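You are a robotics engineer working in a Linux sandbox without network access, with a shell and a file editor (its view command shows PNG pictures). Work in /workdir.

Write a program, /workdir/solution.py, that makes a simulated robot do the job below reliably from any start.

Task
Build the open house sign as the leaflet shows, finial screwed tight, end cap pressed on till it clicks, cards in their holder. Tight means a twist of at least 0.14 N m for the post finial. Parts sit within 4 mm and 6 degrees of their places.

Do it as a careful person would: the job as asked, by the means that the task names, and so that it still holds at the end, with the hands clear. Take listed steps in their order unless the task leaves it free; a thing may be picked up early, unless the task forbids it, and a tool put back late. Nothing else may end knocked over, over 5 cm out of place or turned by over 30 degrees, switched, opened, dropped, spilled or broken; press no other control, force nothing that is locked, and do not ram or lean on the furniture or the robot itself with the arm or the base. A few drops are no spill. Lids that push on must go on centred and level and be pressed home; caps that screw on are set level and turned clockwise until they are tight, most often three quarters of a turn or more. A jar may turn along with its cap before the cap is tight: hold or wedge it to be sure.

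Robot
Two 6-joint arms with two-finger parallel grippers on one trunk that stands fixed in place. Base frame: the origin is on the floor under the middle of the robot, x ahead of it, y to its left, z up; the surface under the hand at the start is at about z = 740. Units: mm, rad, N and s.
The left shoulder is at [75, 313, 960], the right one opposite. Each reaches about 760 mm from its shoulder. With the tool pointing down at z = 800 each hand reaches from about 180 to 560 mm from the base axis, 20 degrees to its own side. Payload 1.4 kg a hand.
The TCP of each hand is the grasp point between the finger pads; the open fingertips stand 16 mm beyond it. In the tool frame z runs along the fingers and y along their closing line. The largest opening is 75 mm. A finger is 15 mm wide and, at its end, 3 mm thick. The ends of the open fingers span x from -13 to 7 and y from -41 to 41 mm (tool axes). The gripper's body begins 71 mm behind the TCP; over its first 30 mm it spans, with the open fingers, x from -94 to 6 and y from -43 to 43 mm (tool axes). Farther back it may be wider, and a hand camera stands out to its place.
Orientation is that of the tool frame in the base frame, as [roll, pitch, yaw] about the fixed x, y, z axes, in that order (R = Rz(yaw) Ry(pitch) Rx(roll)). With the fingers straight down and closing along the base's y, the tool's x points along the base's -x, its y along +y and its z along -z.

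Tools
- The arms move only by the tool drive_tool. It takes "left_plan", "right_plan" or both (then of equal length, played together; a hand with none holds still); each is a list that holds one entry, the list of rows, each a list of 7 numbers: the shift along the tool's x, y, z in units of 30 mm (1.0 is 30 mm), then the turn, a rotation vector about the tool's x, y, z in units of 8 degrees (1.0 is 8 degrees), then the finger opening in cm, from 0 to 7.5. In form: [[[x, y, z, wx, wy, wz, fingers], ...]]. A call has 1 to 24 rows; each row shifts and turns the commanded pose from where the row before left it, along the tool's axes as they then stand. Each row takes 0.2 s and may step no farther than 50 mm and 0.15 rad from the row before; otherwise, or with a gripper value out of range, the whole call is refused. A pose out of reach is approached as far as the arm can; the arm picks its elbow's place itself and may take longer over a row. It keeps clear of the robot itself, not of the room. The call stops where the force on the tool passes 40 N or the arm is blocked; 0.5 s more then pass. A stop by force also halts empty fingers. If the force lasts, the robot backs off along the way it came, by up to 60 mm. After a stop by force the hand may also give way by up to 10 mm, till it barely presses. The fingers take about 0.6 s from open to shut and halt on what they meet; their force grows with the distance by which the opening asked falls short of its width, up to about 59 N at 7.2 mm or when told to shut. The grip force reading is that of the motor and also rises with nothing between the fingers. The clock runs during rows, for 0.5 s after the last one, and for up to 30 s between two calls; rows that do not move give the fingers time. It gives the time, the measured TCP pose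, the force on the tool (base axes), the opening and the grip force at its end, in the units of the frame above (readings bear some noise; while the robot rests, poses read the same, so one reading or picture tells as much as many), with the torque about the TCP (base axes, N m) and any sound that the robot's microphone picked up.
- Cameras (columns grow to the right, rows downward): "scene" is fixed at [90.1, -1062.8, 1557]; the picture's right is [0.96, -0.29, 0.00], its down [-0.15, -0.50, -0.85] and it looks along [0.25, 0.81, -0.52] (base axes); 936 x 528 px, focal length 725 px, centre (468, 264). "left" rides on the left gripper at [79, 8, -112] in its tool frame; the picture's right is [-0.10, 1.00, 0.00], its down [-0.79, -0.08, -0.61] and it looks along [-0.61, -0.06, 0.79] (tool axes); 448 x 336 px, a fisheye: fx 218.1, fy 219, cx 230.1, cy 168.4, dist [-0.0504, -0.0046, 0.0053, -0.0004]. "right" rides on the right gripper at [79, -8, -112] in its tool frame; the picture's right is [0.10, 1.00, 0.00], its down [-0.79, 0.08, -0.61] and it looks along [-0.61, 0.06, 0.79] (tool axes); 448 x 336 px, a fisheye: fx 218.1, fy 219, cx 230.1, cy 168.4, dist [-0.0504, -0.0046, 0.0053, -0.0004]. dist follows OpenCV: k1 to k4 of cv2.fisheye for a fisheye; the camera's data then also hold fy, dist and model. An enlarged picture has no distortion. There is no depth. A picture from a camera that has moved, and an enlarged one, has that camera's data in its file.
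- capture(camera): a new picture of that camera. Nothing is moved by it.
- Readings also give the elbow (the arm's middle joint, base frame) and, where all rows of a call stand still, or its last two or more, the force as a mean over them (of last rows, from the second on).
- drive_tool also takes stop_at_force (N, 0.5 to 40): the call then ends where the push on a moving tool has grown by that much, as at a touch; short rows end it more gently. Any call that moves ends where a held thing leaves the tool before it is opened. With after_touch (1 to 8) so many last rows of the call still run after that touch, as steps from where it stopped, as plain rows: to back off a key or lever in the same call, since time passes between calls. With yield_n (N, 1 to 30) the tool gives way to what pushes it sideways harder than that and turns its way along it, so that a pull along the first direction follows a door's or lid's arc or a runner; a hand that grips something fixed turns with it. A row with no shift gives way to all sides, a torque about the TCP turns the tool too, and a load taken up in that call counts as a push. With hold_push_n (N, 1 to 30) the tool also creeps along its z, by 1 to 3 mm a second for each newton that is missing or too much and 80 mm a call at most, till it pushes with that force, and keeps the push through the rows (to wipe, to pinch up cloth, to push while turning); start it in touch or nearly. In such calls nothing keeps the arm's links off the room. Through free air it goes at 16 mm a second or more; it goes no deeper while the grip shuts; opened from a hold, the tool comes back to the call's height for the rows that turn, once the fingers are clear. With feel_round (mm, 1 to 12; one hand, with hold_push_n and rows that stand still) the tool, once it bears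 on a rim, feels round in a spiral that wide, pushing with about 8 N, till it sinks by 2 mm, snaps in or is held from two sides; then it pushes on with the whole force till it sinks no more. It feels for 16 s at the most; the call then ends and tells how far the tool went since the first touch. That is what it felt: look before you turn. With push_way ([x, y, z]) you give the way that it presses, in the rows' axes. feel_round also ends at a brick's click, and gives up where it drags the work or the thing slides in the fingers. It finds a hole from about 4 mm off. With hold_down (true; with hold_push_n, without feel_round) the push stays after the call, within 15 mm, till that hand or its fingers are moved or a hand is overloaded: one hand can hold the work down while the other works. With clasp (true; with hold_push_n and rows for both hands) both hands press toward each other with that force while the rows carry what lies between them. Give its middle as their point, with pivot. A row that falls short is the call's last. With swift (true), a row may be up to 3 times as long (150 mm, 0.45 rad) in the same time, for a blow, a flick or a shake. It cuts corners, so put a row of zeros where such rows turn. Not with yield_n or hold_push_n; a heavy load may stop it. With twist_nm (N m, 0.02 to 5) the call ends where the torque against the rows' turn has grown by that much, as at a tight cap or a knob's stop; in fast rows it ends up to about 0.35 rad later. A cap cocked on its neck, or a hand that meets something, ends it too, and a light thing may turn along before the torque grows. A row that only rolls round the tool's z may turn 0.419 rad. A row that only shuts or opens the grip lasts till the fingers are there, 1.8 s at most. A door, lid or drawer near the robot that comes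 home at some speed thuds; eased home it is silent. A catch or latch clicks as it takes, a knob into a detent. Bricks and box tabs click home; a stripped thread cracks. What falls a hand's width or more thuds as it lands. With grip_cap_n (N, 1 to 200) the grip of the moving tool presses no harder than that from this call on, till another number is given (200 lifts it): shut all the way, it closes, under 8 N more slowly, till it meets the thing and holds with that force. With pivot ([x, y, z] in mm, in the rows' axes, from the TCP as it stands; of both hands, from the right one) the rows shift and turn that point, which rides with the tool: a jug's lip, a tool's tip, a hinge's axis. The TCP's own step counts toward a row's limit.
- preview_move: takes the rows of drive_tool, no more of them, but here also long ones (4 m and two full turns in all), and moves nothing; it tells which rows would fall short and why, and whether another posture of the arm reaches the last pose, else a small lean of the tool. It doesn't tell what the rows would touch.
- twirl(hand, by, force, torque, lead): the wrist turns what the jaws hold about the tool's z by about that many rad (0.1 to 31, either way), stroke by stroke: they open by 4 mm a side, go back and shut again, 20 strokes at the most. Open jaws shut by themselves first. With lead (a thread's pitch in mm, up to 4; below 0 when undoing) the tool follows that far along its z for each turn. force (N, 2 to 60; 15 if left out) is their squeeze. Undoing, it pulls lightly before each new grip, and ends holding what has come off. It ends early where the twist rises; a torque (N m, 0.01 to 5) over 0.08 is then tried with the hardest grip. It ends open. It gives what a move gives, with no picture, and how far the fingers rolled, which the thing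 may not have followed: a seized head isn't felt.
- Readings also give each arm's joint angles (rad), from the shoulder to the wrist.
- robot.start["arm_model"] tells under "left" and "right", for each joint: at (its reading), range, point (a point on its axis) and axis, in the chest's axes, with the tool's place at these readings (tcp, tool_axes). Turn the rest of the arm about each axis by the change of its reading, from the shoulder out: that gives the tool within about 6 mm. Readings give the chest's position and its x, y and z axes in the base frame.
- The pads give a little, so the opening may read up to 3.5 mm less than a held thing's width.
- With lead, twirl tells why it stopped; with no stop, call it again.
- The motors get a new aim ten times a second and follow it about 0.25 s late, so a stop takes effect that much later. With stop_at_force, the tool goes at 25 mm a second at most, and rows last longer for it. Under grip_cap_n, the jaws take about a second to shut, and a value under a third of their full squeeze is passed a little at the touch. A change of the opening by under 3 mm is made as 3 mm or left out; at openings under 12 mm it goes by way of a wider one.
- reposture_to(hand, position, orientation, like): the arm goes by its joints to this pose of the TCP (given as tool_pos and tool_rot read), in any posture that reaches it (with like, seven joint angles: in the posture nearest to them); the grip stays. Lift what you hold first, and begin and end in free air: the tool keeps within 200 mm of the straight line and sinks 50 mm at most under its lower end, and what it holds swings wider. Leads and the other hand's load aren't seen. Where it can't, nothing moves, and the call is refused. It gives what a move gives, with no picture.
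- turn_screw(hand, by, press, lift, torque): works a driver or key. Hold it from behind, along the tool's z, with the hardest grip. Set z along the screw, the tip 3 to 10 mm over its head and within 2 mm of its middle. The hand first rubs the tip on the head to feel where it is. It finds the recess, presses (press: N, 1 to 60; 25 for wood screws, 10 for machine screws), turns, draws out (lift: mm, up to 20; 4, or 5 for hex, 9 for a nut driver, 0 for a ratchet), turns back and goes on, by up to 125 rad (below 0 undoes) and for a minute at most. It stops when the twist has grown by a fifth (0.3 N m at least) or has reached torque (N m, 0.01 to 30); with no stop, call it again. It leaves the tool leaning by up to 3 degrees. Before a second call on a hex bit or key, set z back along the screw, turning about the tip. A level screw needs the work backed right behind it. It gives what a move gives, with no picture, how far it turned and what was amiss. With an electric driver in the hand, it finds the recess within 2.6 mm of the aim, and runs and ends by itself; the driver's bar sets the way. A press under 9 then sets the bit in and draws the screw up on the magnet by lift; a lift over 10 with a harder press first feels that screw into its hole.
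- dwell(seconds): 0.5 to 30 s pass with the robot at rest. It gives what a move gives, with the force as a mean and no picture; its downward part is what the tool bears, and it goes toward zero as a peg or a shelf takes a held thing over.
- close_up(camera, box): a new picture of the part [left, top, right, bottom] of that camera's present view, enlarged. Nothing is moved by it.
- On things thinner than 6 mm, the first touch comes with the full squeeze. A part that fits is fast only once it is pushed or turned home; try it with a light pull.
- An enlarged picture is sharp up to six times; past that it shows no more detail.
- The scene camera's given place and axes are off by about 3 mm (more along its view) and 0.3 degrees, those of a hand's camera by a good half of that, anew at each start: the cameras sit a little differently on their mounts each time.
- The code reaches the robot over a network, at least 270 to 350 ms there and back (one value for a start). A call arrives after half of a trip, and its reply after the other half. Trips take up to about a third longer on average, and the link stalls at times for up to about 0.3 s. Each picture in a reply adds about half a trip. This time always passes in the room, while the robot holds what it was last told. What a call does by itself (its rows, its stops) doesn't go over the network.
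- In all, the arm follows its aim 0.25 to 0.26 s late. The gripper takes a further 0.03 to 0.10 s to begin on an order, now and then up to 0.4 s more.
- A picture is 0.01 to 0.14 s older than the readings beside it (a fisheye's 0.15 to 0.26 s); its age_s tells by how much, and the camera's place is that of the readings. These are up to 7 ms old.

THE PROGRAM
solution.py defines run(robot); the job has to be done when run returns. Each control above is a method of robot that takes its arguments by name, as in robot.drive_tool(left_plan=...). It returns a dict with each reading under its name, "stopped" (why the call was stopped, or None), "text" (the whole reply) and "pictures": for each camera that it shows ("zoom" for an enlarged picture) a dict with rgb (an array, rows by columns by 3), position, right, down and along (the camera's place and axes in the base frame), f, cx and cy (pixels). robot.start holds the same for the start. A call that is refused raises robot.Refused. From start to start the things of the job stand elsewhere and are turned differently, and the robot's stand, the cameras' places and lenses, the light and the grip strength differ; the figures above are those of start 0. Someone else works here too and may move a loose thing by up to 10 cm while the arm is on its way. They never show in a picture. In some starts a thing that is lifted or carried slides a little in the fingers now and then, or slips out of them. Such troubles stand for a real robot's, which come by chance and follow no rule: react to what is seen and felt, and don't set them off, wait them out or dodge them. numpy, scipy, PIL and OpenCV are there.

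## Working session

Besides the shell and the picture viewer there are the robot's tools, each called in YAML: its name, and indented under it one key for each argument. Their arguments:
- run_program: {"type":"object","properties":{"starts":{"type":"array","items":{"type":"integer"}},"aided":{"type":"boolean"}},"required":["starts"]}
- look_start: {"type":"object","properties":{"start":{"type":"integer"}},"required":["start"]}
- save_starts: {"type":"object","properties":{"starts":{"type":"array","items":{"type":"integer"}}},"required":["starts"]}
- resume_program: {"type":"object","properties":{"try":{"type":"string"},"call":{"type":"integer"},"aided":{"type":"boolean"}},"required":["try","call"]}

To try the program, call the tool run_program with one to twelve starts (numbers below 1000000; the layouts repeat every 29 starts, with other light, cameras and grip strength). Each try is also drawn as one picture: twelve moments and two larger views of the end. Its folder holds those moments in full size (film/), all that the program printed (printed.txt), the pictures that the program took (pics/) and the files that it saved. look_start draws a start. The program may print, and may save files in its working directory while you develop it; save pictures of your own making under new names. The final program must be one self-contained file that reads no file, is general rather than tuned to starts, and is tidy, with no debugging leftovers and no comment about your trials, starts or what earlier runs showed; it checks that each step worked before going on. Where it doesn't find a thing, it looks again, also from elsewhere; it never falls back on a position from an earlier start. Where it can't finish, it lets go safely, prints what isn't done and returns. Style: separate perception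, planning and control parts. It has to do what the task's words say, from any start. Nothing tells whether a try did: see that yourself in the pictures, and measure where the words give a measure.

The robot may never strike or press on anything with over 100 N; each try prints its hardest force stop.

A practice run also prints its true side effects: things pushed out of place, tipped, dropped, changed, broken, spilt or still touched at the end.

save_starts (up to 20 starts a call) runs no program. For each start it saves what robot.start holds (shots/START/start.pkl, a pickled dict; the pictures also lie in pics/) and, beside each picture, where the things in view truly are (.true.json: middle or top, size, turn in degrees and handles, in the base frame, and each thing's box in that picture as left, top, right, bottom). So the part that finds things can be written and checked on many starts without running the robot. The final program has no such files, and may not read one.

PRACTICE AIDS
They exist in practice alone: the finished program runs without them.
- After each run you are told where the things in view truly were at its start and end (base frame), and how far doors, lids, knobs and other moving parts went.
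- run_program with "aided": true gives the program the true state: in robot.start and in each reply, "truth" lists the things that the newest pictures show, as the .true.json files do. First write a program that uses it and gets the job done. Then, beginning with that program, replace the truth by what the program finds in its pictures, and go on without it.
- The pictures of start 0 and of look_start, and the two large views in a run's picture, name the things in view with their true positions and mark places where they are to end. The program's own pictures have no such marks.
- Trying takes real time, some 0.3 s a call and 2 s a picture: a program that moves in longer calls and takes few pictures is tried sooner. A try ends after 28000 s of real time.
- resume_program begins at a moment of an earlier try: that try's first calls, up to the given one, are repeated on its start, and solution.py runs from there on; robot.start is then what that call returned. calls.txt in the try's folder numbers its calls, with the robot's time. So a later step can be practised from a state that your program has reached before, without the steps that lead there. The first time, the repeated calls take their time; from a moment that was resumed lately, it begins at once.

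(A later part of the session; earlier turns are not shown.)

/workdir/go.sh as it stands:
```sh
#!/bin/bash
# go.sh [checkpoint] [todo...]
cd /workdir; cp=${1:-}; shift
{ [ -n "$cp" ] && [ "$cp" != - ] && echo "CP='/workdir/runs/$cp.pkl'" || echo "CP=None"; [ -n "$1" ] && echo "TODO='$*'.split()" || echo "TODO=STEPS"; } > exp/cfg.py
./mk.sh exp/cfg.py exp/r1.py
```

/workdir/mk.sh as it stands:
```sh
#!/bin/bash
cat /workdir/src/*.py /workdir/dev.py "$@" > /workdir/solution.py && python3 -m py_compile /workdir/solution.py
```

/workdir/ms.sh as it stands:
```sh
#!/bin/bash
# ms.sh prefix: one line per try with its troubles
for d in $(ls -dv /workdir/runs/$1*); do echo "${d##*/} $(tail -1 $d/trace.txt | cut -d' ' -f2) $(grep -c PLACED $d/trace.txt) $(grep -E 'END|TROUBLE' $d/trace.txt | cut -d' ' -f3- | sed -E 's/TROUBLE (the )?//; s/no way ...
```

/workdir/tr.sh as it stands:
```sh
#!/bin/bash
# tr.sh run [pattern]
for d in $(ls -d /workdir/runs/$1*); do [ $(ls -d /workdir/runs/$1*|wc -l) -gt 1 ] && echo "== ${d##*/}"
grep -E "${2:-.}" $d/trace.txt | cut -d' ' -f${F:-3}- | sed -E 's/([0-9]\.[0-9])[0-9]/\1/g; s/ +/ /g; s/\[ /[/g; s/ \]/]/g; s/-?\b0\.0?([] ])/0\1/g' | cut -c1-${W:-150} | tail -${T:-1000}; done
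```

```bash
cd /workdir && sed -n 331,700p src/70_job.py; cat dev.py exp/r1.py exp/mock.py
```

```text
            start = glide.depth
            stuck = glide.press_to(min(start + 12, goal + 1), *efforts[0]) < start + 5
            if (stuck or glide.depth > goal - 1) and self.depth_under_load(name, glide) > goal - 1.2:
                return glide.relax()
            if stuck:
                efforts.pop(0)
        raise Trouble(f"the {name} doesn't go home")

    def on_way_in(self, name, depth):
        part = PARTS[name]
        return self.belief[part.host] @ shifted(part.seat, (depth - part.travel) * part.way + part.lift * Z)

    def place(self, name, side, move):
        part, belief = PARTS[name], self.belief
        belief.reframe(name, belief[name] @ inv(move.part) @ belief[part.host] @ part.seat)
        way, goal = belief[part.host][:3, :3] @ part.way, part.travel - part.spare
        tools = [self.on_way_in(name, depth) @ inv(belief.local[name]) for depth in (-STANDOFF, goal / 2, goal)]
        tools.append(tools[-1] @ pose(-APPROACH * Z))
        self.make_room(side, tools)
        self.travel(side, self.hands.joints_for(side, tools[0]))
        mouth = apply(belief[part.host] @ part.seat, part.noses[0]) - way * (part.travel + 4)
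        self.watch(side, mouth + 12 * circle(5) @ rot(swing(Z, way)).T, tools, way)
        checkpoint(self, name + " lined up")
        glide = Glide(self.hands, side, name, functools.partial(self.on_way_in, name), part.noses[0])
        self.look_at_joint(name, glide)
        if not np.isfinite(self.routes(name).places(side, self.grasp_in(side), slack=3.5)[0].cost):
            raise Trouble(f"the {name} has turned too far in the hand")
        for glide.nose in np.array(part.noses, float):
            mouth = norm(glide.nose - part.noses[0])
            for station in (mouth / 2.5, mouth - STANDOFF) if mouth else ():
                self.push_home(name, glide, station)
            self.enter(name, glide, mouth)
        self.seat(name, glide)

    def seat(self, name, glide):
        """Brings a part that has entered home, lets go of it and looks whether it stays."""
        part, belief, side = PARTS[name], self.belief, glide.side
        {"cap": self.press_on, "finial": self.set_on}.get(name, self.push_home)(name, glide, part.travel - part.spare)
        self.last_hold = Move("take", 0, None, side, self.grasp_in(side), belief.gap[side] + OPEN_TO_TAKE)
        trace("released at", unscrew(inv(belief[part.host] @ part.seat) @ belief[name]) / (1, 1, 1, DEG, DEG, DEG))
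        belief.put(name, part.seat, spread(1.5, 1), part.host)
        self.let_go(side)
        if not self.inspect(name, side):
            belief.hang(name, None)
            raise Trouble(f"the {name} isn't seen where it was put")

    def inspect(self, name, side):
        """Looks for a part at its seat, if need be from other viewpoints."""
        spots = apply(self.belief[name], PARTS[name].shape.middle) + 20 * (circle(5) + Z)
        for other in (None, side, OTHER[side]):
            if other:
                self.watch(other, spots, [self.belief[other]], Z)
            views = self.views_of(spots.mean(0) - 20 * Z, side)
            self.check_sign(views)
            if self.eyes.follow(views, [name], [spread(0, 0), spread(5, 3)]):
                return True
        return False

    def off_seat(self, name):
        """How far a part is short of its seat, how far beside its way in, and how far turned."""
        part = PARTS[name]
        at = inv(self.belief[part.host]) @ self.belief[name]
        shift = apply(at, part.shape.middle) - apply(part.seat, part.shape.middle)
        turn = swing(at[:3, 2], part.seat[:3, 2]) if part.round else rotvec((inv(part.seat) @ at @ part.turns)[:, :3, :3])
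        return -shift @ part.way, norm(np.cross(shift, part.way)), np.min(norm(turn))

    def reseat(self, name):
        """Takes hold again of a part that was left short of its seat."""
        move = replace(self.last_hold, part=self.belief[name])
        self.come_up(name, move, lambda: self.check_sign(self.views_of(move.part[:3, 3], move.side)))
        self.close_on(name, move.side, move.grasp)
        self.seat(name, Glide(self.hands, move.side, name, functools.partial(self.on_way_in, name), PARTS[name].noses[-1]))

    def press_on(self, name, glide, goal):
        """Presses a part on till it clicks, while the other hand holds the post and pushes back."""
        belief, hands, side, other = self.belief, self.hands, glide.side, OTHER[glide.side]
        glide.relax()
        brace = plan_brace(other, belief.arms[other], belief.poses(), glide.point, glide.way)
        trace("brace", brace.cost, strain_costs(belief.arms[side], belief[side], glide.way))
        if not np.isfinite(brace.cost):
            raise Trouble("the post can't be held")
        self.hold_post(brace)
        hands.grip(side, 0)
        at_ease, hands.heard = dict(hands.aim), ""
        bends = {side: glide.push(1), other: -hands.bends(other, belief[other][:3, 3]) @ glide.way}
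        for force in (8, 16, 22, 27, 32, 37, 42, 46):
            hands.drive({hand: at_ease[hand] + np.linspace(force - 4, force, 4)[:, None] * bends[hand] for hand in SIDES})
            trace("cap", force, glide.depth, glide.miss(glide.depth), [hands.reply[f"{hand}_contact_force"] for hand in SIDES])
            if clicked := "click" in hands.heard or "snap" in hands.heard:
                break
        hands.relax(*SIDES)
        self.look_at_joint(name, glide)
        self.let_go(other)
        if not clicked:
            raise Trouble(f"the {name} doesn't click")

    def set_on(self, name, glide, goal):
        glide.press_to(glide.depth + 3, 3, 1)
        self.look_at_joint(name, glide)
        glide.relax()

    def tighten(self, name):
        """Turns a part clockwise, stroke by stroke, till it is down on its host and withstands the twist."""
        belief, hands, part = self.belief, self.hands, PARTS[name]
        move, stroke = plan_stroke(name, belief.arms, belief.poses())
        if not stroke:
            raise Trouble(f"no hand can turn the {name}")
        side, angles = move.side, np.linspace(0, stroke, int(stroke / (7 * DEG)) + 2)
        trace("stroke", side, move.cost, stroke / DEG, move.grasp.tools[0][2])
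        turns = (inv(belief[part.host] @ part.seat) @ move.part)[:3, :3] @ axis_turns(2, -angles)

        def height():
            return (belief.local[name] - part.seat)[2, 3]

        def tools():
            return belief[part.host] @ part.seat @ pose(height() * Z, turns) @ move.grasp.tools[0]

        def look():
            belief.loosen(name, spread((0, 0, 0.5), 0))
            self.check_sign(self.views_of(belief[name][:3, 3], side))
            trace("height", height(), DEV["truth"].get("finial", {}).get("yaw"), DEV["truth"].get("base", {}).get("yaw"))

        self.park(OTHER[side])
        self.watch(side, belief[name][:3, 3] + 25 * circle(5), [*tools()[::4], *tools()[::4] @ pose(-APPROACH * Z)], Z)
        self.come_up(name, move, look)
        withstood = 0
        for count in range(1, int(MOST_TURNS * 2 * np.pi / stroke)):
            nearly_down = height() < 1.3 * PITCH
            squeeze, pace, twist = (19, 0.3, TWIST) if nearly_down else (14, 1, 3 * TWIST)
            hands.grip(side, 0, squeeze)
            q = hands.joints_for(side, tools())
            stop = hands.drive({side: q[1:] + hands.lead(side, np.diff(q, axis=0))}, pace, twist_nm=twist)
            reached = norm(q - belief.q[side]).argmin()
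            withstood = withstood + 1 if nearly_down and "torque" in stop and angles[reached] < 16 * DEG else 0
            trace("turn", count, angles[reached] / DEG, withstood, stop[25:60])
            if withstood == 3:
                return self.let_go(side)
            hands.grip(side, move.gap)
            hands.go(side, q[reached::-1])
            belief.local[name] = shifted(belief.local[name], -PITCH * angles[reached] / (2 * np.pi) * Z * (not nearly_down))
            if count % 3 == 0:
                look()
        raise Trouble(f"the {name} doesn't get tight")

    # ---- the course of the job

    def routes(self, name, slack=0.0):
        return Routes(name, self.belief.arms, self.belief.poses(), slack=slack)

    def grasp_in(self, side):
        return Grasps(inv(self.belief.load(side)[1])[None], np.array([self.belief.gap[side] + 1]), np.zeros(1))

    def make_move(self, name, routes_with):
        """Makes the next move along routes, if need be with narrower margins, and tells its kind."""
        side = self.belief.parent[name]
        for slack in (0.0, 2.0):
            routes = routes_with(slack)
            move = routes.next_move(side, self.grasp_in(side)) if side else routes.first_move()
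            if np.isfinite(move.cost):
                break
        else:
            move = routes.any_set_down(side, self.grasp_in(side)) if side else routes.best_shove()
        trace("MOVE", name, move.kind, side or move.side, move.cost, slack or "", "staging" * isinstance(routes, Staging))
        if not np.isfinite(move.cost):
            raise Trouble(f"no way is found to bring the {name} to its place")
        if side:
            {"place": self.place, "hand over": self.hand_over, "set down": self.set_down}[move.kind](name, side, move)
        else:
            {"take": self.take, "shove": self.shove}[move.kind](name, move)
        checkpoint(self, name + " " + move.kind)
        return move.kind

    def sits(self, name):
        short, aside, turn = self.off_seat(name)
        if name == "finial":
            short -= np.clip(short, 0, 7)
        return self.belief.parent[name] not in SIDES and np.hypot(short, aside) < 3.2 and turn < 5.5 * DEG

    def install(self, name):
        """Does one step of the leaflet."""
        for _ in range(MOVES):
            if self.sits(name):
                break
            if self.belief.parent[name] == PARTS[name].host:
                trace("MOVE reseat", name, *self.off_seat(name))
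                self.reseat(name)
            else:
                self.make_move(name, functools.partial(self.routes, name))
        if not self.sits(name):
            raise Trouble(f"the {name} doesn't get to its place")
        if name not in self.built:
            trace("PLACED", name, *np.divide(self.off_seat(name), (1, 1, DEG)))
            self.belief.hang(name, PARTS[name].host)
            self.built.append(name)
        if name == "finial":
            self.tighten(name)

    def stage(self, name, base):
        """Moves a part to a better spot if the sign would shut it in, or the base run into it on its way to a pose."""
        def later(slack):
            poses = self.belief.poses()
            return Routes(name, self.belief.arms, foreseen(poses, base, name), surroundings(poses, name), slack)

        def staging(slack):
            return Staging(later(slack), self.belief.poses())

        for _ in range(MOVES):
            if not self.belief.parent[name] and name not in in_way_of_base(self.belief.poses(), base):
                cost = later(0).first_move().cost
                if cost < 18 or np.isfinite(cost) and cost < staging(0).first_move().cost + 4:
                    return
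            if self.make_move(name, staging) == "set down":
                return

    def come_clear(self):
        """Gets both hands into free air, the empty one first."""
        for side in sorted(SIDES, key=lambda each: bool(self.belief.load(each))):
            load = self.belief.load(side)
            if load and self.has_lost(load[0], side):
                self.belief.forget(load[0])
            elif not load and self.belief.gap[side] > self.hands.opening[side] + 3:
                self.let_go(side)
            self.retreat(side)

    def persist(self, action, name, *arguments, attempts=ATTEMPTS):
        """Does something with a part; after a mishap it looks round and goes on from what it finds. True once it is done."""
        for _ in range(attempts):
            try:
                if self.upset or not {"base", name} <= {*self.belief.local}:
                    self.come_clear()
                    if missing := {"base", name} & {*self.survey([name])}:
                        raise Trouble(f"the {missing.pop()} isn't found")
                self.upset = False
                action(name, *arguments)
                return True
            except Trouble as trouble:
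                trace("TROUBLE", trouble)
                print(f"At the {name}: {trouble}.")
                self.upset = True
        return False

    def bring_near(self, name, goal):
        for _ in range(2):
            if not alike(goal, self.belief[name], 7, 2.2):
                self.slide_base(goal)

    def clear_the_way(self, base):
        for name in STEPS[2:]:
            if PARTS[name].steady and name in self.belief.local and not self.persist(self.stage, name, base, attempts=3):
                self.stand_down()

    def build(self):
        """Goes through the leaflet's steps in their order, and gives back those that aren't done."""
        if not self.persist(lambda name: None, "base"):
            return STEPS
        base = plan_base(self.belief.arms, self.belief.poses())
        stays = alike(base, self.belief["base"], 0.1, 0.1)
        trace("BASE", difference(base, self.belief["base"])[[0, 1, 5]] / (1, 1, DEG))
        for count, name in enumerate(STEPS):
            if name not in DEV.get("todo", STEPS): continue
            if name in ("post", "peg"):
                self.clear_the_way(self.belief["base"] if stays else base)
            if name == "peg" and not stays:
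                self.persist(self.bring_near, "base", base, attempts=2)
            if not self.persist(self.install, name):
                return STEPS[count:]
        return ()

    def stand_down(self):
        """Lays down whatever is still held, and takes the hands away."""
        with contextlib.suppress(Trouble):
            self.come_clear()
        for side in sorted(SIDES, key=lambda each: bool(self.belief.load(each))):
            with contextlib.suppress(Trouble):
                if load := self.belief.load(side):
                    move = self.routes(load[0]).any_set_down(side, self.grasp_in(side))
                    if np.isfinite(move.cost):
                        self.set_down(load[0], side, move)
            with contextlib.suppress(Trouble):
                self.travel(side, PARKED[side])
# ---- development only
import pickle, time, os, traceback
np.set_printoptions(precision=2, suppress=True, linewidth=200)
DEV = dict(log=None, n=0, calls=0, pics=0, t0=time.time(), truth={}, robot=None)
def trace(*a):
    if DEV['log'] is None: DEV['log'] = open('trace.txt', 'w')
    print('%d %.0fs' % (DEV['calls'], time.time() - DEV['t0']), *[round(float(x), 2) if isinstance(x, (float, np.floating)) else x for x in a], file=DEV['log'], flush=True)
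def overlay(belief, view, names):
    im = np.ascontiguousarray(view.picture.rgb.astype('u1')); poses = belief.poses()
    for n in names:
        p = Probes(view.picture, PARTS[n].shape, belief.relative(n, view.camera)[0], view.things(belief, poses, n), spread(0, 0), 260)
        if p.count:
            for u, v in zip(p.pixels, Match([p], [np.eye(6)]).pull(np.zeros(p.count))[0]):
                cv2.circle(im, tuple(int(x) for x in u * 16), 10, (0, 255, 0) if v > .35 else (255, 0, 255), -1, cv2.LINE_AA, 4)
    if im.shape[1] > 448: im = cv2.resize(im[:, 204:732], (448, 448), interpolation=cv2.INTER_AREA)
    return np.pad(im, ((0, 448 - len(im)), (0, 0), (0, 0)))
def trace_fit(belief, s, views, names):
    if not views or DEV.get('quiet'): return
    DEV['n'] += 1; n = names[0]; c = views[0].camera; m = PARTS[n].shape.middle
    a, b = belief.relative(n, c)[0], s.belief.relative(n, c)[0]
    trace('fit#%d' % DEV['n'], n + '+' * (len(names) - 1), 'n%d f%d w%d moved %.1fmm %.1fdeg' % (s.expected, 100 * s.found, 100 * s.weakest, norm(apply(a, m) - apply(b, m)), norm(difference(a, b)[3:]) / DEG))
    if n != 'base' or s.found < .45 or DEV.get('all'):
        show = set(names) | {k for k in s.belief.poses() if k == 'base' or s.belief.parent[k] in PARTS}
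        cv2.imwrite('f%03d.jpg' % DEV['n'], np.hstack([overlay(s.belief, v, show) for v in views])[..., ::-1])
def checkpoint(w, tag):
    keep = {k: v for k, v in vars(w).items() if k not in ('belief', 'eyes', 'hands', 'last_hold')}
    b = dict(vars(w.belief)); b['arms'] = {s: a.flaws for s, a in b['arms'].items()}
    pickle.dump((keep, b, w.eyes.tones, {k: getattr(w.hands, k) for k in ('aim', 'opening', 'droop')}, {**DEV['start']}), open('cp_%d.pkl' % DEV['calls'], 'wb'))
    trace('checkpoint', tag)
def restore(cls, robot, path):
    keep, b, tones, h, start = pickle.load(open(path, 'rb')); robot.start = DEV['start'] = start
    w = cls(robot); vars(w).update(keep); w.eyes.tones = tones; vars(w.hands).update(h)
    for s, f in b.pop('arms').items(): w.belief.arms[s].flaws = f
    vars(w.belief).update(b); DEV['calls'] = int(path.split('_')[-1][:-4]); return w
NAMES = {'sign base': 'base', 'sign parts rack': 'rack', 'sign post': 'post', 'sign arm': 'arm', 'brass locking peg': 'peg', 'hanging sign panel': 'panel', 'rider strip': 'rider', 'card holder': 'holder', 'sales card pack': 'cards', 'arm end cap': 'cap', 'post finial': 'finial', 'sign leaflet': 'leaflet'}
def true_pose(t):
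    n = NAMES[t['name']]; T = pose(np.r_[t['centre'][:2], 0], rot(Z * t['yaw'] * DEG)) @ resting(n, PARTS[n].rests[0])
    if n in ('panel', 'rider'): T[2, 3] = t['foot_top_z'][0]
    return T
def off_truth(n, at):
    if n not in DEV['truth']: return ''
    T = true_pose(DEV['truth'][n]); m = PARTS[n].shape.middle
    return 'off %.0fmm %.0fdeg' % (norm(apply(at, m) - DEV['truth'][n]['centre']), min(norm(difference(at @ u, T)[3:]) for u in PARTS[n].turns) / DEG)
class Spy:
    def __init__(s, robot): s.r = robot; s.start = DEV['start'] = robot.start; s.Refused = robot.Refused; s.note(robot.start)
    def note(s, r):
        for t in r.get('truth', []):
            if t['name'] in NAMES: DEV['truth'][NAMES[t['name']]] = t
    def __getattr__(s, name):
        def f(**k):
            try: r = getattr(s.r, name)(**k)
            except s.Refused as e: trace('REFUSED', name, e); raise
            DEV['calls'] += 1; s.note(r)
            if 'chest axes' in r['text']:
                extra = r['text'].split('chest axes')[-1].split('\n')[1:]
                if extra: trace('TEXT', name, ' | '.join(extra)[:330])
            return r
        return f
def begin(robot):
    w=Worker(Spy(robot)); B=w.belief
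    for h in SIDES: w.hands.renew_aim(h)
    for h in SIDES: w.park(h)
    w.survey(SOUGHT,3)
    trace('SURVEYED',[n+off_truth(n,T)[3:] for n,T in B.poses().items()])
    for h in SIDES: trace(h,B.arms[h].flaws/np.r_[[DEG]*6,1,1,1,[DEG]*7])
    DEV['quiet']=False; checkpoint(w,'surveyed')
    return w
def layout(robot):
    import json,glob
    for k in range(29):
        for f in glob.glob(f'/workdir/shots/{k}/pics/*scene.true.json'):
            d=json.load(open(f)); d=d if isinstance(d,list) else d['things']
            if sum(t['centre']==u['centre'] for t in d for u in robot.start['truth'] if t['name']==u['name'] and t['name'] in NAMES)>5: return k
def run(robot):
    k=DEV['layout']=layout(robot); todo=TODO
    for t in ' '.join(TODO).split('/'):
        if ':' in t and str(k) in t.split(':')[0].split(): todo=t.split(':')[1].split()
    try:
        w=restore(Worker,Spy(robot),CP) if CP else begin(robot)
        DEV['todo']=todo; left=w.build()
        if left: trace('END gave up',left[0])
        w.stand_down()
    except (Trouble,SystemExit) as e: trace('END',repr(e)); print(repr(e))
    except Exception as e: trace('END CRASH',repr(e),[(f.name,f.lineno) for f in traceback.extract_tb(e.__traceback__)[::-1][:6]])
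"""offline stand-in: python3 exp/mock.py layout [eyes] [parts...]"""
import sys,os,pickle,json,glob,types; sys.path.insert(0,os.environ.get('SOL','/workdir'))
import solution as S
from solution import *
dense=functools.cache(lambda n:PARTS[n].shape.skin(lambda p:2))
class Mock:
    class Refused(Exception): pass
    def __init__(s,k):
        s.start=pickle.load(open(f'/workdir/shots/{k}/start.pkl','rb')); tr={}
        for f in glob.glob(f'/workdir/shots/{k}/pics/*.true.json'):
            j=json.load(open(f))
            for t in (j if isinstance(j,list) else j['things']):
                if t['name'] in NAMES: tr[NAMES[t['name']]]=t
        s.start['truth']=list(tr.values()); s.W={n:true_pose(t) for n,t in tr.items()}
        if 'leaflet' not in s.W: s.W['leaflet']=pickle.load(open('/workdir/exp/leaf.pkl','rb')).get(k,pose(np.r_[s.W['base'][:2,3]+(290,-240),0],rot(-Z*np.pi/2))@resting('leaflet',UPRIGHT))
        s.B=RobotBelief(s.start); s.K={h:Kinematics(h,s.start) for h in SIDES}; s.r={k:v for k,v in s.start.items() if k not in('pictures','truth')}
        s.aim={h:s.K[h].tool(s.B.q[h]) for h in SIDES}; s.held={}; s.note=''; s.n=0; s.events={}; s.turn=0
        s.tone={c:Picture(d).table_tone for c,d in s.start['pictures'].items()}
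    def reply(s,stop=None):
        s.n+=1
        if s.n in s.events: s.events.pop(s.n)(s)
        out={**s.r,'stopped':stop,'text':'chest axes'+s.note}; s.note=''; return out
    def setq(s,h):
        K=s.K[h]; q=K.solve(s.aim[h])[0]; r=np.zeros(7); r[K.READ_INDEX]=q*K.signs+K.READ_ZERO
        s.r[h+'_joint angles']=r.tolist(); s.B.read(s.r)
        if h in s.held: n,g=s.held[h]; s.W[n]=s.B[h]@g
    def reposture_to(s,hand,position,orientation,like):
        s.aim[hand]=pose(position,Rotation.from_euler('xyz',orientation).as_matrix()); s.setq(hand); return s.reply()
    def dwell(s,seconds): return s.reply()
    def seat(s,n): return s.W[n] if n=='base' else s.seat(PARTS[n].host)@PARTS[n].seat
    def drive_tool(s,**k):
        stop=None
        for h in SIDES:
            if h+'_plan' not in k: continue
            rows=np.array(k[h+'_plan'][0]); assert len(rows)<=24 and norm(rows[:,:3]).max()*30<50 and norm(rows[:,3:6]).max()*8*DEG<.15
            if s.turn>20 and 'twist_nm' in k: rows=rows[:1]
            for r in rows: s.aim[h]=s.aim[h]@screw(r[:6]*np.r_[30,30,30,[8*DEG]*3])
            f0=s.W['finial']; s.setq(h); o=rows[-1,6]*10; T=s.B[h]
            if h in s.held and o>s.r[h+'_finger_gap']+.5:
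                n=s.held.pop(h)[0]
                if not(PARTS[n].host and norm((s.seat(n)-s.W[n])[:3,3])<30): s.W[n]=shifted(s.W[n],Z*(740-apply(s.W[n],PARTS[n].shape.vertices)[:,2].min()))
                else:
                    s.W[n]=max(s.seat(n)@PARTS[n].turns,key=lambda e:(e*s.W[n])[:3,:3].sum())
                    if n=='finial': s.W[n]=shifted(s.W[n],max(0,3-s.turn/6.28)*Z)
            if h not in s.held:
                was=s.r[h+'_finger_gap']; s.r[h+'_finger_gap']=o
                for n,F in s.W.items() if o<1 else ():
                    if n in('leaflet','base','rack') or norm((F-T)[:3,3])>250: continue
                    P=apply(inv(T)@F,dense(n)); P=P[(P[:,0]<6)&(P[:,0]>P[:,2]-21)&(P[:,2]>-6)&(P[:,2]<16)&(abs(P[:,1])<was/2+2),1]
                    if len(P):
                        if not PARTS[n].round and not(n=='post' and F[2,2]>.9):
                            L=max((g*F[:3,:3]@p[1] for p in PARTS[n].pinches for g in(1,-1)),key=lambda l:l@T[:3,1]); F=turned(F,swing(L,T[:3,1]),T[:3,3])
                            P=apply(inv(T)@F,dense(n)); P=P[(P[:,0]<6)&(P[:,0]>P[:,2]-21)&(P[:,2]>-6)&(P[:,2]<16)&(abs(P[:,1])<was/2+2),1]
                        s.r[h+'_finger_gap']=np.ptp(P)-.5
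                        if n!='post' or F[2,2]<.9 or F[2,3]>755: s.held[h]=(n,inv(T)@F)
            n=s.held.get(h,[0])[0]
            if n=='cap' and norm((s.seat(n)-s.W[n])[:3,3])<14: s.note='\nheard: snap'
            if n=='finial' and norm((s.seat(n)-s.W[n])[:3,3])<8:
                s.turn-=difference(s.W[n],f0)[5]
                if s.turn>20 and 'twist_nm' in k: stop='the torque grew'
        s.B.read(s.r); return s.reply(stop)
    def render(s,camera,d,F):
        p=Picture(d); h,w=p.rgb.shape[:2]; px=np.stack(np.meshgrid(np.arange(0,w,2)+.5,np.arange(0,h,2)+.5),-1)
        things=surroundings(s.W)+[b for x in SIDES for b in s.B.bodies(x,x!=camera)]
        paint=cast([(a,inv(F)@b) for a,b in things],p.rays(px).reshape(-1,3))[1].reshape(px.shape[:2])
        t=PALETTE[:,:2]+s.tone[camera][:2]; t[ANY]=t[BLACK]; c=np.c_[np.exp(t[:,0]),np.ones(10),np.exp(t[:,1])]; c*=(np.array([1,1.6,.45,1,1,.5,.7,.3,1.2,.3])*105/c.mean(1))[:,None]
        return {**d,'rgb':cv2.GaussianBlur(cv2.resize(c[paint],(w,h)),(0,0),.8)}
    def capture(s,camera): return {'text':'','pictures':{camera:s.render(camera,s.start['pictures'][camera],s.B[camera+' camera'])}}
    def close_up(s,camera,box):
        L=Picture(s.start['pictures'][camera]); r=L.rays(np.reshape(box,(2,2))); r=r[:,:2]/r[:,2:]; f=448/np.abs(r[1]-r[0]).max(); c=224-f*r.mean(0)
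        return {'text':'','pictures':{'zoom':s.render(camera,dict(rgb=np.full((448,448,3),99),f=f,cx=c[0],cy=c[1]),s.B[camera+' camera'])}}
def oracle(m):
    def follow(e,views,names,*a,**k):
        n=names[0]; B=e.belief; T=max(m.W[n]@PARTS[n].turns,key=lambda x:(x*B[n])[:3,:3].sum())
        if norm((T-B[n])[:3,3])>20: return False
        B.local[n]=inv(B[B.parent[n]])@T; return True
    def find(e,n,*a,**k): e.belief.put(n,m.W[n],spread(1,1)); return True
    Worker.check_sign=lambda w,v,strict=True:[follow(w.eyes,v,[n]) for n in w.built]
    Eyes.follow=follow; Eyes.find=find; Eyes.overview=Eyes.whole=lambda e,c:e.view_of(c,e.lenses[c]); Eyes.close=lambda *a:[]
if __name__=='__main__':
    k=int(sys.argv[1]); a=sys.argv[2:]; m=Mock(k); d=f'/workdir/runs/mock{k}'; os.makedirs(d,exist_ok=True); os.chdir(d)
    if a[:1]==['eyes']: a=a[1:]
    else: oracle(m)
    S.TODO=a or STEPS; S.CP=None
    if os.environ.get('EV'): exec(os.environ['EV'])
    oi=Trouble.__init__; oc=Worker.__init__; W=[]
    def ci(w,r): oc(w,r); W.append(w)
    def ti(t,*a):
        oi(t,*a); W.append(0)
        if len(W)<4: pickle.dump((W[0].belief,W[0].built,S.DEV.get('fp')),open(f'tb{len(W)-1}.pkl','wb'))
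    fp=S.find_path
    def fp2(*a): S.DEV['fp']=a; return fp(*a)
    Worker.__init__=ci; Trouble.__init__=ti; S.find_path=fp2
    S.run(m)
```

```bash
cd /workdir && ./go.sh - && cat exp/cfg.py && ./ms.sh mock
```

```text
CP=None
TODO=STEPS
mock0 32s 4 
mock1 32s 5 
mock2 196s 7 6 right arm finds no free way|END gave up holder|
mock3 209s 8 6 left arm finds no free way|END gave up cards|
mock4 136s 7 6 left arm finds no free way|END gave up holder|
mock5 90s 9 
mock6 174s 7 6 right arm finds no free way|END gave up holder|
mock7 59s 9 
mock8 49s 9 
mock9 107s 3 6 NOWAY holder|
mock10 59s 9 
mock11 45s 3 
mock12 27s 9 
mock13 12s 2 2 NOWAY peg|END gave up peg|
mock14 22s 6 2 NOWAY finial|END gave up finial|
```

run_program:
  starts: [0,1,2,3,5,7,9,13]
  aided: true

```text
start 0: the program ran to its end; ended at 2437 s after 1686 calls; force stops 0; side effects: sign rider is still touched; picture: runs/039_start0/film.png
truly, at the start (base frame, mm): sign post middle [294.0, 145.0, 754.0], turned -76.0 degrees; sign arm middle [341.0, -114.0, 754.0], turned -79.0 degrees; brass locking peg middle [603.0, -143.0, 760.0], turned 43.0 degrees; hanging sign panel middle [500.0, 253.0, 806.0], turned -104.0 degrees; rider strip middle [466.0, 288.0, 764.0], turned -104.0 degrees; card holder middle [449.0, -250.0, 754.0], turned 50.0 degrees; sales card pack middle [659.0, 284.0, 765.0], turned 125.0 degrees; arm end cap middle [270.0, -227.0, 749.0], turned -50.0 degrees; post finial middle [242.0, -68.0, 755.0], turned -176.0 degrees; sign base middle [470.0, -25.0, 768.0], turned -90.0 degrees; sign parts rack middle [460.0, 263.0, 749.0], turned -104.0 degrees
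truly, at the end (base frame, mm): sign post middle [495.0, 59.0, 858.0], turned 90.0 degrees; sign arm middle [493.0, -27.0, 908.0], turned 88.0 degrees; brass locking peg middle [495.0, 82.0, 919.0], turned 99.0 degrees; hanging sign panel middle [493.0, -24.0, 863.0], turned -92.0 degrees; rider strip middle [294.0, -392.0, 1139.0], turned 160.0 degrees; card holder middle [449.0, -250.0, 754.0], turned 50.0 degrees; sales card pack middle [659.0, 284.0, 765.0], turned 125.0 degrees; arm end cap middle [491.0, -152.0, 904.0], turned 2.0 degrees; post finial middle [242.0, -68.0, 755.0], turned -176.0 degrees
At the rider: the rider doesn't go in.
At the rider: the rider doesn't go in.
At the rider: the rider doesn't go in.
At the rider: the rider doesn't go in.
At the rider: the rider doesn't go in.
At the rider: the rider doesn't go in.

start 1: the program ran to its end; ended at 1688 s after 1186 calls; force stops 0; side effects: none; picture: runs/039_start1/film.png
truly, at the start (base frame, mm): sign post middle [395.0, 77.0, 754.0], turned -85.0 degrees; sign arm middle [326.0, -295.0, 754.0], turned -92.0 degrees; brass locking peg middle [332.0, -122.0, 760.0], turned 149.0 degrees; hanging sign panel middle [607.0, 99.0, 806.0], turned -83.0 degrees; rider strip middle [562.0, 120.0, 764.0], turned -83.0 degrees; card holder middle [390.0, -526.0, 754.0], turned 82.0 degrees; sales card pack middle [607.0, -115.0, 765.0], turned 46.0 degrees; arm end cap middle [449.0, -359.0, 749.0], turned 95.0 degrees; post finial middle [558.0, -358.0, 755.0], turned 155.0 degrees; sign base middle [470.0, -175.0, 768.0], turned -90.0 degrees; sign parts rack middle [565.0, 94.0, 749.0], turned -83.0 degrees
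truly, at the end (base frame, mm): sign post middle [495.0, -91.0, 858.0], turned 90.0 degrees; sign arm middle [494.0, -179.0, 907.0], turned 90.0 degrees; brass locking peg middle [495.0, -69.0, 919.0], turned 124.0 degrees; hanging sign panel middle [494.0, -201.0, 862.0], turned -90.0 degrees; rider strip middle [494.0, -198.0, 929.0], turned 90.0 degrees; card holder middle [431.0, -115.0, 771.0], turned 90.0 degrees; sales card pack middle [431.0, -115.0, 786.0], turned 90.0 degrees; arm end cap middle [493.0, -304.0, 903.0], turned 0.0 degrees; post finial middle [495.0, -92.0, 974.0], turned -122.0 degrees
truly, parts that move: back door lever turns from 0 (shut) to 40 (open) degrees: -0 at the start, -0 to -0 on the way, -0 at the end
At the panel: the panel doesn't get to its place.
At the rider: a move was stopped: stopped in row 1 (right hand): the held thing left the tool; the commanded pose is now the measured one.

start 2: the program ran to its end; ended at 1992 s after 1284 calls; force stops 0; side effects: none; picture: runs/039_start2/film.png
truly, at the start (base frame, mm): sign post middle [326.0, 30.0, 754.0], turned -89.0 degrees; sign arm middle [377.0, -297.0, 754.0], turned -92.0 degrees; brass locking peg middle [591.0, -171.0, 760.0], turned -18.0 degrees; hanging sign panel middle [498.0, 202.0, 806.0], turned -58.0 degrees; rider strip middle [448.0, 202.0, 764.0], turned -58.0 degrees; card holder middle [530.0, -337.0, 754.0], turned 94.0 degrees; sales card pack middle [286.0, -137.0, 765.0], turned -83.0 degrees; arm end cap middle [442.0, -439.0, 749.0], turned 175.0 degrees; post finial middle [295.0, -342.0, 755.0], turned -139.0 degrees; sign base middle [470.0, -125.0, 768.0], turned -90.0 degrees; sign parts rack middle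 [462.0, 180.0, 749.0], turned -58.0 degrees
truly, at the end (base frame, mm): sign post middle [511.0, -45.0, 858.0], turned -99.0 degrees; sign arm middle [496.0, -131.0, 907.0], turned 81.0 degrees; brass locking peg middle [515.0, -24.0, 919.0], turned 92.0 degrees; hanging sign panel middle [494.0, -145.0, 863.0], turned -100.0 degrees; rider strip middle [493.0, -149.0, 929.0], turned -100.0 degrees; card holder middle [445.0, -59.0, 771.0], turned 81.0 degrees; sales card pack middle [446.0, -58.0, 786.0], turned -99.0 degrees; arm end cap middle [475.0, -255.0, 903.0], turned 170.0 degrees; post finial middle [511.0, -46.0, 973.0], turned -159.0 degrees
truly, parts that move: back door lever turns from 0 (shut) to 40 (open) degrees: -0 at the start, -0 to -0 on the way, -0 at the end
At the arm: something holds the right hand off its way.
At the arm: the right hand can't reach that far.

start 3: the program ran to its end; ended at 2171 s after 1396 calls; force stops 0; side effects: none; picture: runs/039_start3/film.png
truly, at the start (base frame, mm): sign post middle [308.0, 115.0, 754.0], turned -76.0 degrees; sign arm middle [335.0, -188.0, 754.0], turned -94.0 degrees; brass locking peg middle [498.0, 385.0, 760.0], turned 124.0 degrees; hanging sign panel middle [496.0, 221.0, 806.0], turned -78.0 degrees; rider strip middle [450.0, 238.0, 764.0], turned -78.0 degrees; card holder middle [267.0, -99.0, 754.0], turned -95.0 degrees; sales card pack middle [651.0, 265.0, 765.0], turned 27.0 degrees; arm end cap middle [572.0, -108.0, 749.0], turned -145.0 degrees; post finial middle [535.0, -233.0, 755.0], turned -61.0 degrees; sign base middle [470.0, -25.0, 768.0], turned -90.0 degrees; sign parts rack middle [455.0, 212.0, 749.0], turned -78.0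 degrees; sign leaflet middle [724.0, -252.0, 873.0], turned -86.0 degrees
truly, at the end (base frame, mm): sign post middle [492.0, 47.0, 858.0], turned 90.0 degrees; sign arm middle [491.0, -41.0, 907.0], turned 90.0 degrees; brass locking peg middle [492.0, 69.0, 919.0], turned 57.0 degrees; hanging sign panel middle [491.0, -62.0, 862.0], turned -90.0 degrees; rider strip middle [491.0, -60.0, 929.0], turned -91.0 degrees; card holder middle [429.0, 23.0, 771.0], turned -90.0 degrees; sales card pack middle [430.0, 22.0, 786.0], turned -90.0 degrees; arm end cap middle [490.0, -166.0, 903.0], turned -4.0 degrees; post finial middle [492.0, 46.0, 973.0], turned -132.0 degrees
At the arm: the arm isn't where it was.
At the cap: the cap doesn't click.
At the cap: the cap doesn't click.
At the cap: the cap doesn't click.

start 5: the program ran to its end; ended at 2141 s after 1263 calls; force stops 0; side effects: none; picture: runs/039_start5/film.png
truly, at the start (base frame, mm): sign post middle [327.0, 95.0, 754.0], turned -82.0 degrees; sign arm middle [386.0, -201.0, 754.0], turned -93.0 degrees; brass locking peg middle [321.0, 241.0, 760.0], turned -56.0 degrees; hanging sign panel middle [547.0, 242.0, 806.0], turned -87.0 degrees; rider strip middle [503.0, 265.0, 764.0], turned -87.0 degrees; card holder middle [567.0, -302.0, 754.0], turned 23.0 degrees; sales card pack middle [661.0, 243.0, 765.0], turned 174.0 degrees; arm end cap middle [450.0, -274.0, 749.0], turned -93.0 degrees; post finial middle [301.0, -283.0, 755.0], turned -136.0 degrees; sign parts rack middle [505.0, 239.0, 749.0], turned -87.0 degrees; sign base middle [520.0, -75.0, 768.0], turned -90.0 degrees
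truly, at the end (base frame, mm): sign post middle [535.0, 8.0, 858.0], turned 86.0 degrees; sign arm middle [526.0, -80.0, 907.0], turned 85.0 degrees; brass locking peg middle [537.0, 29.0, 919.0], turned 52.0 degrees; hanging sign panel middle [523.0, -112.0, 862.0], turned -95.0 degrees; rider strip middle [522.0, -119.0, 934.0], turned 84.0 degrees; card holder middle [470.0, -11.0, 771.0], turned 86.0 degrees; sales card pack middle [470.0, -12.0, 786.0], turned 85.0 degrees; arm end cap middle [514.0, -204.0, 903.0], turned 177.0 degrees; post finial middle [535.0, 7.0, 973.0], turned 154.0 degrees
At the finial: the finial doesn't get tight.

start 7: the program ran to its end; ended at 1828 s after 1144 calls; force stops 0; side effects: none; picture: runs/039_start7/film.png
truly, at the start (base frame, mm): sign post middle [290.0, 144.0, 754.0], turned -91.0 degrees; sign arm middle [358.0, -130.0, 754.0], turned -82.0 degrees; brass locking peg middle [296.0, 321.0, 760.0], turned 55.0 degrees; hanging sign panel middle [468.0, 267.0, 806.0], turned -97.0 degrees; rider strip middle [429.0, 298.0, 764.0], turned -97.0 degrees; card holder middle [496.0, -323.0, 754.0], turned 78.0 degrees; sales card pack middle [658.0, 108.0, 765.0], turned 18.0 degrees; arm end cap middle [596.0, -40.0, 749.0], turned 20.0 degrees; post finial middle [609.0, -171.0, 755.0], turned 164.0 degrees; sign parts rack middle [426.0, 272.0, 749.0], turned -97.0 degrees; sign base middle [470.0, 25.0, 768.0], turned -90.0 degrees
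truly, at the end (base frame, mm): sign post middle [498.0, 93.0, 858.0], turned 88.0 degrees; sign arm middle [494.0, 6.0, 908.0], turned 88.0 degrees; brass locking peg middle [499.0, 115.0, 919.0], turned 31.0 degrees; hanging sign panel middle [494.0, -12.0, 862.0], turned -93.0 degrees; rider strip middle [493.0, -12.0, 929.0], turned -93.0 degrees; card holder middle [433.0, 71.0, 771.0], turned -92.0 degrees; sales card pack middle [434.0, 72.0, 786.0], turned -91.0 degrees; arm end cap middle [488.0, -119.0, 903.0], turned 176.0 degrees; post finial middle [498.0, 92.0, 973.0], turned -170.0 degrees
At the cap: the cap doesn't click.

start 9: the program ran to its end; ended at 4329 s after 3395 calls; force stops 0; side effects: none; picture: runs/039_start9/film.png
truly, at the start (base frame, mm): sign post middle [387.0, 138.0, 754.0], turned -96.0 degrees; sign arm middle [393.0, -191.0, 754.0], turned -81.0 degrees; brass locking peg middle [451.0, -114.0, 760.0], turned -161.0 degrees; hanging sign panel middle [616.0, 225.0, 806.0], turned -89.0 degrees; rider strip middle [573.0, 250.0, 764.0], turned -89.0 degrees; card holder middle [697.0, 48.0, 754.0], turned -122.0 degrees; sales card pack middle [468.0, 87.0, 765.0], turned 73.0 degrees; arm end cap middle [680.0, -139.0, 749.0], turned 170.0 degrees; post finial middle [476.0, -239.0, 755.0], turned -162.0 degrees; sign base middle [570.0, -25.0, 768.0], turned -90.0 degrees; sign parts rack middle [574.0, 224.0, 749.0], turned -89.0 degrees
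truly, at the end (base frame, mm): sign post middle [592.0, 72.0, 858.0], turned -95.0 degrees; sign arm middle [582.0, -16.0, 908.0], turned 85.0 degrees; hanging sign panel middle [354.0, 164.0, 749.0], turned -179.0 degrees; rider strip middle [573.0, 252.0, 764.0], turned -90.0 degrees; card holder middle [697.0, 48.0, 754.0], turned -122.0 degrees; sales card pack middle [468.0, 87.0, 765.0], turned 73.0 degrees; arm end cap middle [680.0, -139.0, 749.0], turned 170.0 degrees; post finial middle [476.0, -239.0, 755.0], turned -162.0 degrees
At the holder: no way is found to bring the holder to its place.
At the holder: no way is found to bring the holder to its place.
At the holder: no way is found to bring the holder to its place.
At the post: the post doesn't go in.
At the post: the post doesn't go in.
At the holder: no way is found to bring the holder to its place.
At the holder: no way is found to bring the holder to its place.
At the holder: no way is found to bring the holder to its place.
At the peg: the peg doesn't go in.
At the peg: the peg doesn't go in.
At the peg: the peg doesn't go in.
At the panel: the panel doesn't go home.
At the panel: something holds the left hand off its way.
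At the panel: the panel doesn't go in.
At the panel: the base isn't found.
At the panel: the base isn't found.
At the panel: the base isn't found.

start 13: the program ran to its end; ended at 2466 s after 1511 calls; force stops 0; side effects: none; picture: runs/039_start13/film.png
truly, at the start (base frame, mm): sign post middle [325.0, -69.0, 754.0], turned -100.0 degrees; sign arm middle [390.0, -427.0, 754.0], turned -89.0 degrees; brass locking peg middle [386.0, -174.0, 760.0], turned 23.0 degrees; hanging sign panel middle [544.0, 104.0, 806.0], turned -73.0 degrees; rider strip middle [496.0, 116.0, 764.0], turned -73.0 degrees; card holder middle [661.0, -282.0, 754.0], turned 116.0 degrees; sales card pack middle [696.0, 20.0, 765.0], turned 43.0 degrees; arm end cap middle [525.0, -394.0, 749.0], turned -81.0 degrees; post finial middle [286.0, -324.0, 755.0], turned -150.0 degrees; sign base middle [520.0, -225.0, 768.0], turned -90.0 degrees; sign parts rack middle [504.0, 91.0, 749.0], turned -73.0 degrees
truly, at the end (base frame, mm): sign post middle [527.0, -151.0, 858.0], turned -102.0 degrees; sign arm middle [507.0, -236.0, 907.0], turned 78.0 degrees; hanging sign panel middle [502.0, -255.0, 862.0], turned -103.0 degrees; rider strip middle [503.0, -254.0, 929.0], turned -103.0 degrees; card holder middle [459.0, -162.0, 771.0], turned -102.0 degrees; sales card pack middle [460.0, -162.0, 786.0], turned 78.0 degrees; arm end cap middle [479.0, -358.0, 903.0], turned -2.0 degrees; post finial middle [526.0, -152.0, 973.0], turned -123.0 degrees
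truly, parts that move: back door lever turns from 0 (shut) to 40 (open) degrees: -0 at the start, -0 to -0 on the way, -0 at the end
At the arm: the left hand met something.
At the arm: the arm doesn't go home.
At the finial: the finial doesn't get tight.
```

```bash
cd /workdir; ./ms.sh mock; ./ms.sh 039; ./tr.sh 039_start0 'MOVE|END|TROUBLE|ENTERED|PLACED|BASE|slide|stroke|LAG'
```

```text
mock0 45s 9 
mock1 42s 9 
mock2 300s 9 
mock3 215s 9 
mock4 93s 9 
mock5 109s 9 
mock6 103s 9 
mock7 77s 9 
mock8 73s 9 
mock9 287s 3 6 NOWAY holder|6 panel doesn't get to its place|END gave up panel|
mock10 59s 9 
mock11 81s 9 
mock12 54s 9 
mock13 416s 3 6 panel doesn't get to its place|END gave up panel|
mock14 64s 9 
039_start0 3670s 5 6 rider doesn't go in|END gave up rider|
039_start1 2294s 9 panel doesn't get to its place|DROP|
039_start2 2869s 9 something holds the right hand off its way|right hand can't reach that far|
039_start3 3114s 9 arm isn't where it was|3 cap doesn't click|
039_start5 2984s 9 finial doesn't get tight|
039_start7 2628s 9 cap doesn't click|
039_start9 5918s 3 3 NOWAY holder|2 post doesn't go in|3 NOWAY holder|3 peg doesn't go in|panel doesn't go home|something holds the left hand off its way|panel doesn't go in|3 base isn't found|END gave up panel|
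039_start13 3337s 9 left hand met something|arm doesn't go home|finial doesn't get tight|
BASE [0 0 0]
MOVE post take left 6.5 
MOVE post place left 0 
ENTERED post 2
PLACED post 0 0.1 0.2
MOVE arm take right 2.0 
MOVE arm place right 0 
ENTERED arm 0
PLACED arm 0 1.7 1.2
MOVE peg take right 14.9 
MOVE peg set down right 14.9 
MOVE peg take left 4.0 
MOVE peg place left 0.9 
ENTERED peg 1
PLACED peg -0.1 0.1 0.5
MOVE panel take left 10.9 
MOVE panel hand over left 10.6 
MOVE panel place right 3.7 
LAG [1.8 0.3 7.1 1.1 -0.6 -0.5] [-0.2 0.6 0 1.0 0.6 1.5] [2.3, -0.9, 0.1]
LAG [1.6 1.1 7.6 1.1 -0.6 -0.4] [-0.2 0.6 0 1.0 0.6 1.5] [0.2, 0.4, 0.2]
ENTERED panel 0
ENTERED panel 0
PLACED panel -0.6 0.6 0.3
MOVE cap take right 5.5 
MOVE cap place right 1.6 
ENTERED cap 0
PLACED cap -0.7 1.7 0.4
MOVE rider take left 10.8 
MOVE rider hand over left 7.7 
MOVE rider place right 0.5 
TROUBLE the rider doesn't go in
MOVE rider place right 0.5 
TROUBLE the rider doesn't go in
MOVE rider place right 0.7 
TROUBLE the rider doesn't go in
MOVE rider place right 0.7 
TROUBLE the rider doesn't go in
MOVE rider place right 0.8 
LAG [4.9 1.5 -5.1 -0.6 -0.9 -0.2] [0.1 0.4 0.2 0 1.2 -0.8] [0.1, -1.1, 0.9]
TROUBLE the rider doesn't go in
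MOVE rider place right 0.8 
TROUBLE the rider doesn't go in
END gave up rider
LAG [-5.0 4.1 -4.4 -0.1 2.4 0] [-0.3 -0.3 -0.1 1.3 0 0] [-0.8, 0.8, -3.3]
LAG [-5.0 4.1 -4.4 -0.1 2.4 0] [-0.3 -0.3 -0.1 1.3 0 0] [-0.8, 0.8, -3.3]
```

```bash
cd /workdir && for d in runs/039_*; do echo $d $(ls $d/pics | grep -c png) $(wc -l < $d/calls.txt); done; grep -n -E "PLACED panel|MOVE rider place" runs/039_start0/trace.txt | head -3; awk '/PLACED panel/{f=1} f{print} /MOVE rider take/{exit}' runs/039_start0/trace.txt | cut -c1-170 | sed -E 's/ +/ /g' | grep -v -E '^[0-9]+ [0-9]+s steer' | head -70
```

```text
runs/039_start0 826 1686
runs/039_start1 631 1186
runs/039_start13 726 1511
runs/039_start2 653 1284
runs/039_start3 697 1396
runs/039_start5 532 1263
runs/039_start7 539 1144
runs/039_start9 2243 3395
340:384 758s PLACED panel -0.69 0.63 0.37
426:493 971s MOVE rider place right 0.56  
572:697 1424s MOVE rider place right 0.53  
384 758s PLACED panel -0.69 0.63 0.37
384 758s MOVE cap take right 5.54 
389 768s fit#140 base++++ n125 f74 w48 moved 1.3mm 0.1deg
389 768s fit#141 cap n171 f66 w49 moved 1.1mm 0.2deg
394 772s fit#142 base++++ n82 f82 w50 moved 2.1mm 0.1deg
394 772s fit#143 cap n178 f57 w48 moved 1.0mm 0.1deg
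397 775s gap 28.5 30
401 781s fit#144 base++++ n158 f66 w47 moved 2.1mm 0.3deg
401 781s fit#145 cap n172 f77 w50 moved 0.7mm 1.2deg
401 781s held [-0.28 0.19 -0.93 1.03 -0.35 -0.39]
401 781s checkpoint cap take
401 781s MOVE cap place right 1.62 
404 795s checkpoint cap lined up
408 800s fit#146 base++++ n859 f63 w59 moved 2.0mm 0.3deg
408 800s fit#147 cap n220 f68 w50 moved 0.8mm 1.0deg
408 800s seen -13.83 [ 1.21 0.05 -1.04] [-0.36 0.01 -0.99]
415 811s fit#148 base++++ n842 f63 w56 moved 1.6mm 0.2deg
415 811s fit#149 cap n214 f70 w50 moved 0.3mm 0.3deg
415 811s seen -9.48 [ 0.25 0.05 -1.41] [-0.1 0.27 -0.1 ]
420 820s press 3.0 1 0 -> 3.26 [-0.73 -0. -0.3 ] [-0.15 0.4 -0.05] [4.7, -2.6, -2.6]
424 825s fit#150 base++++ n789 f64 w59 moved 1.0mm 0.3deg
424 825s fit#151 cap n187 f67 w50 moved 0.1mm 0.5deg
424 825s seen 2.27 [-0.06 0.01 -0.39] [-0.59 0.52 -0.36]
424 825s ENTERED cap 0
425 828s brace 5.44 0.87
428 836s fit#152 base++++ n385 f36 w50 moved 1.4mm 0.2deg
433 844s fit#153 base++++ n380 f42 w49 moved 1.6mm 0.2deg
439 858s cap 8 7.13 [-1.63 -0.19 4.16] [[1.2, 7.2, 3.9], [-4.0, 2.0, 1.0]]
440 863s cap 16 10.29 [-3.13 -0.16 2.55] [[1.7, 11.3, 2.4], [-4.1, -1.5, 0.7]]
441 868s cap 22 10.45 [-4.19 -0.2 3.05] [[1.7, 14.1, 2.7], [2.5, -8.0, -0.4]]
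442 873s cap 27 11.85 [-4.63 -0.21 3.22] [[2.1, 14.8, 1.5], [-3.3, -6.2, -1.1]]
443 877s cap 32 11.84 [-4.36 -0.27 4.93] [[-2.7, 15.1, -1.2], [-0.7, -10.1, 0.9]]
444 881s TEXT drive_tool heard: snap
444 881s cap 37 13.83 [-5.72 -0.26 3.97] [[-2.0, 18.5, -1.6], [3.7, -15.9, -2.2]]
449 893s fit#154 base++++ n738 f60 w61 moved 2.5mm 0.3deg
449 893s fit#155 cap n115 f73 w48 moved 1.4mm 1.0deg
449 893s seen 10.79 [-0.72 -0.06 1.89] [ 0.16 1.06 -0.03]
451 901s released at [-2.66 -1.16 -2.78 -0.24 0.15 -1.02]
457 908s fit#156 base++++ n821 f59 w67 moved 1.4mm 0.3deg
457 908s fit#157 cap n145 f69 w49 moved 2.1mm 0.5deg
457 908s checkpoint cap place
457 908s PLACED cap -0.72 1.74 0.48
457 910s MOVE rider take left 10.81 
```

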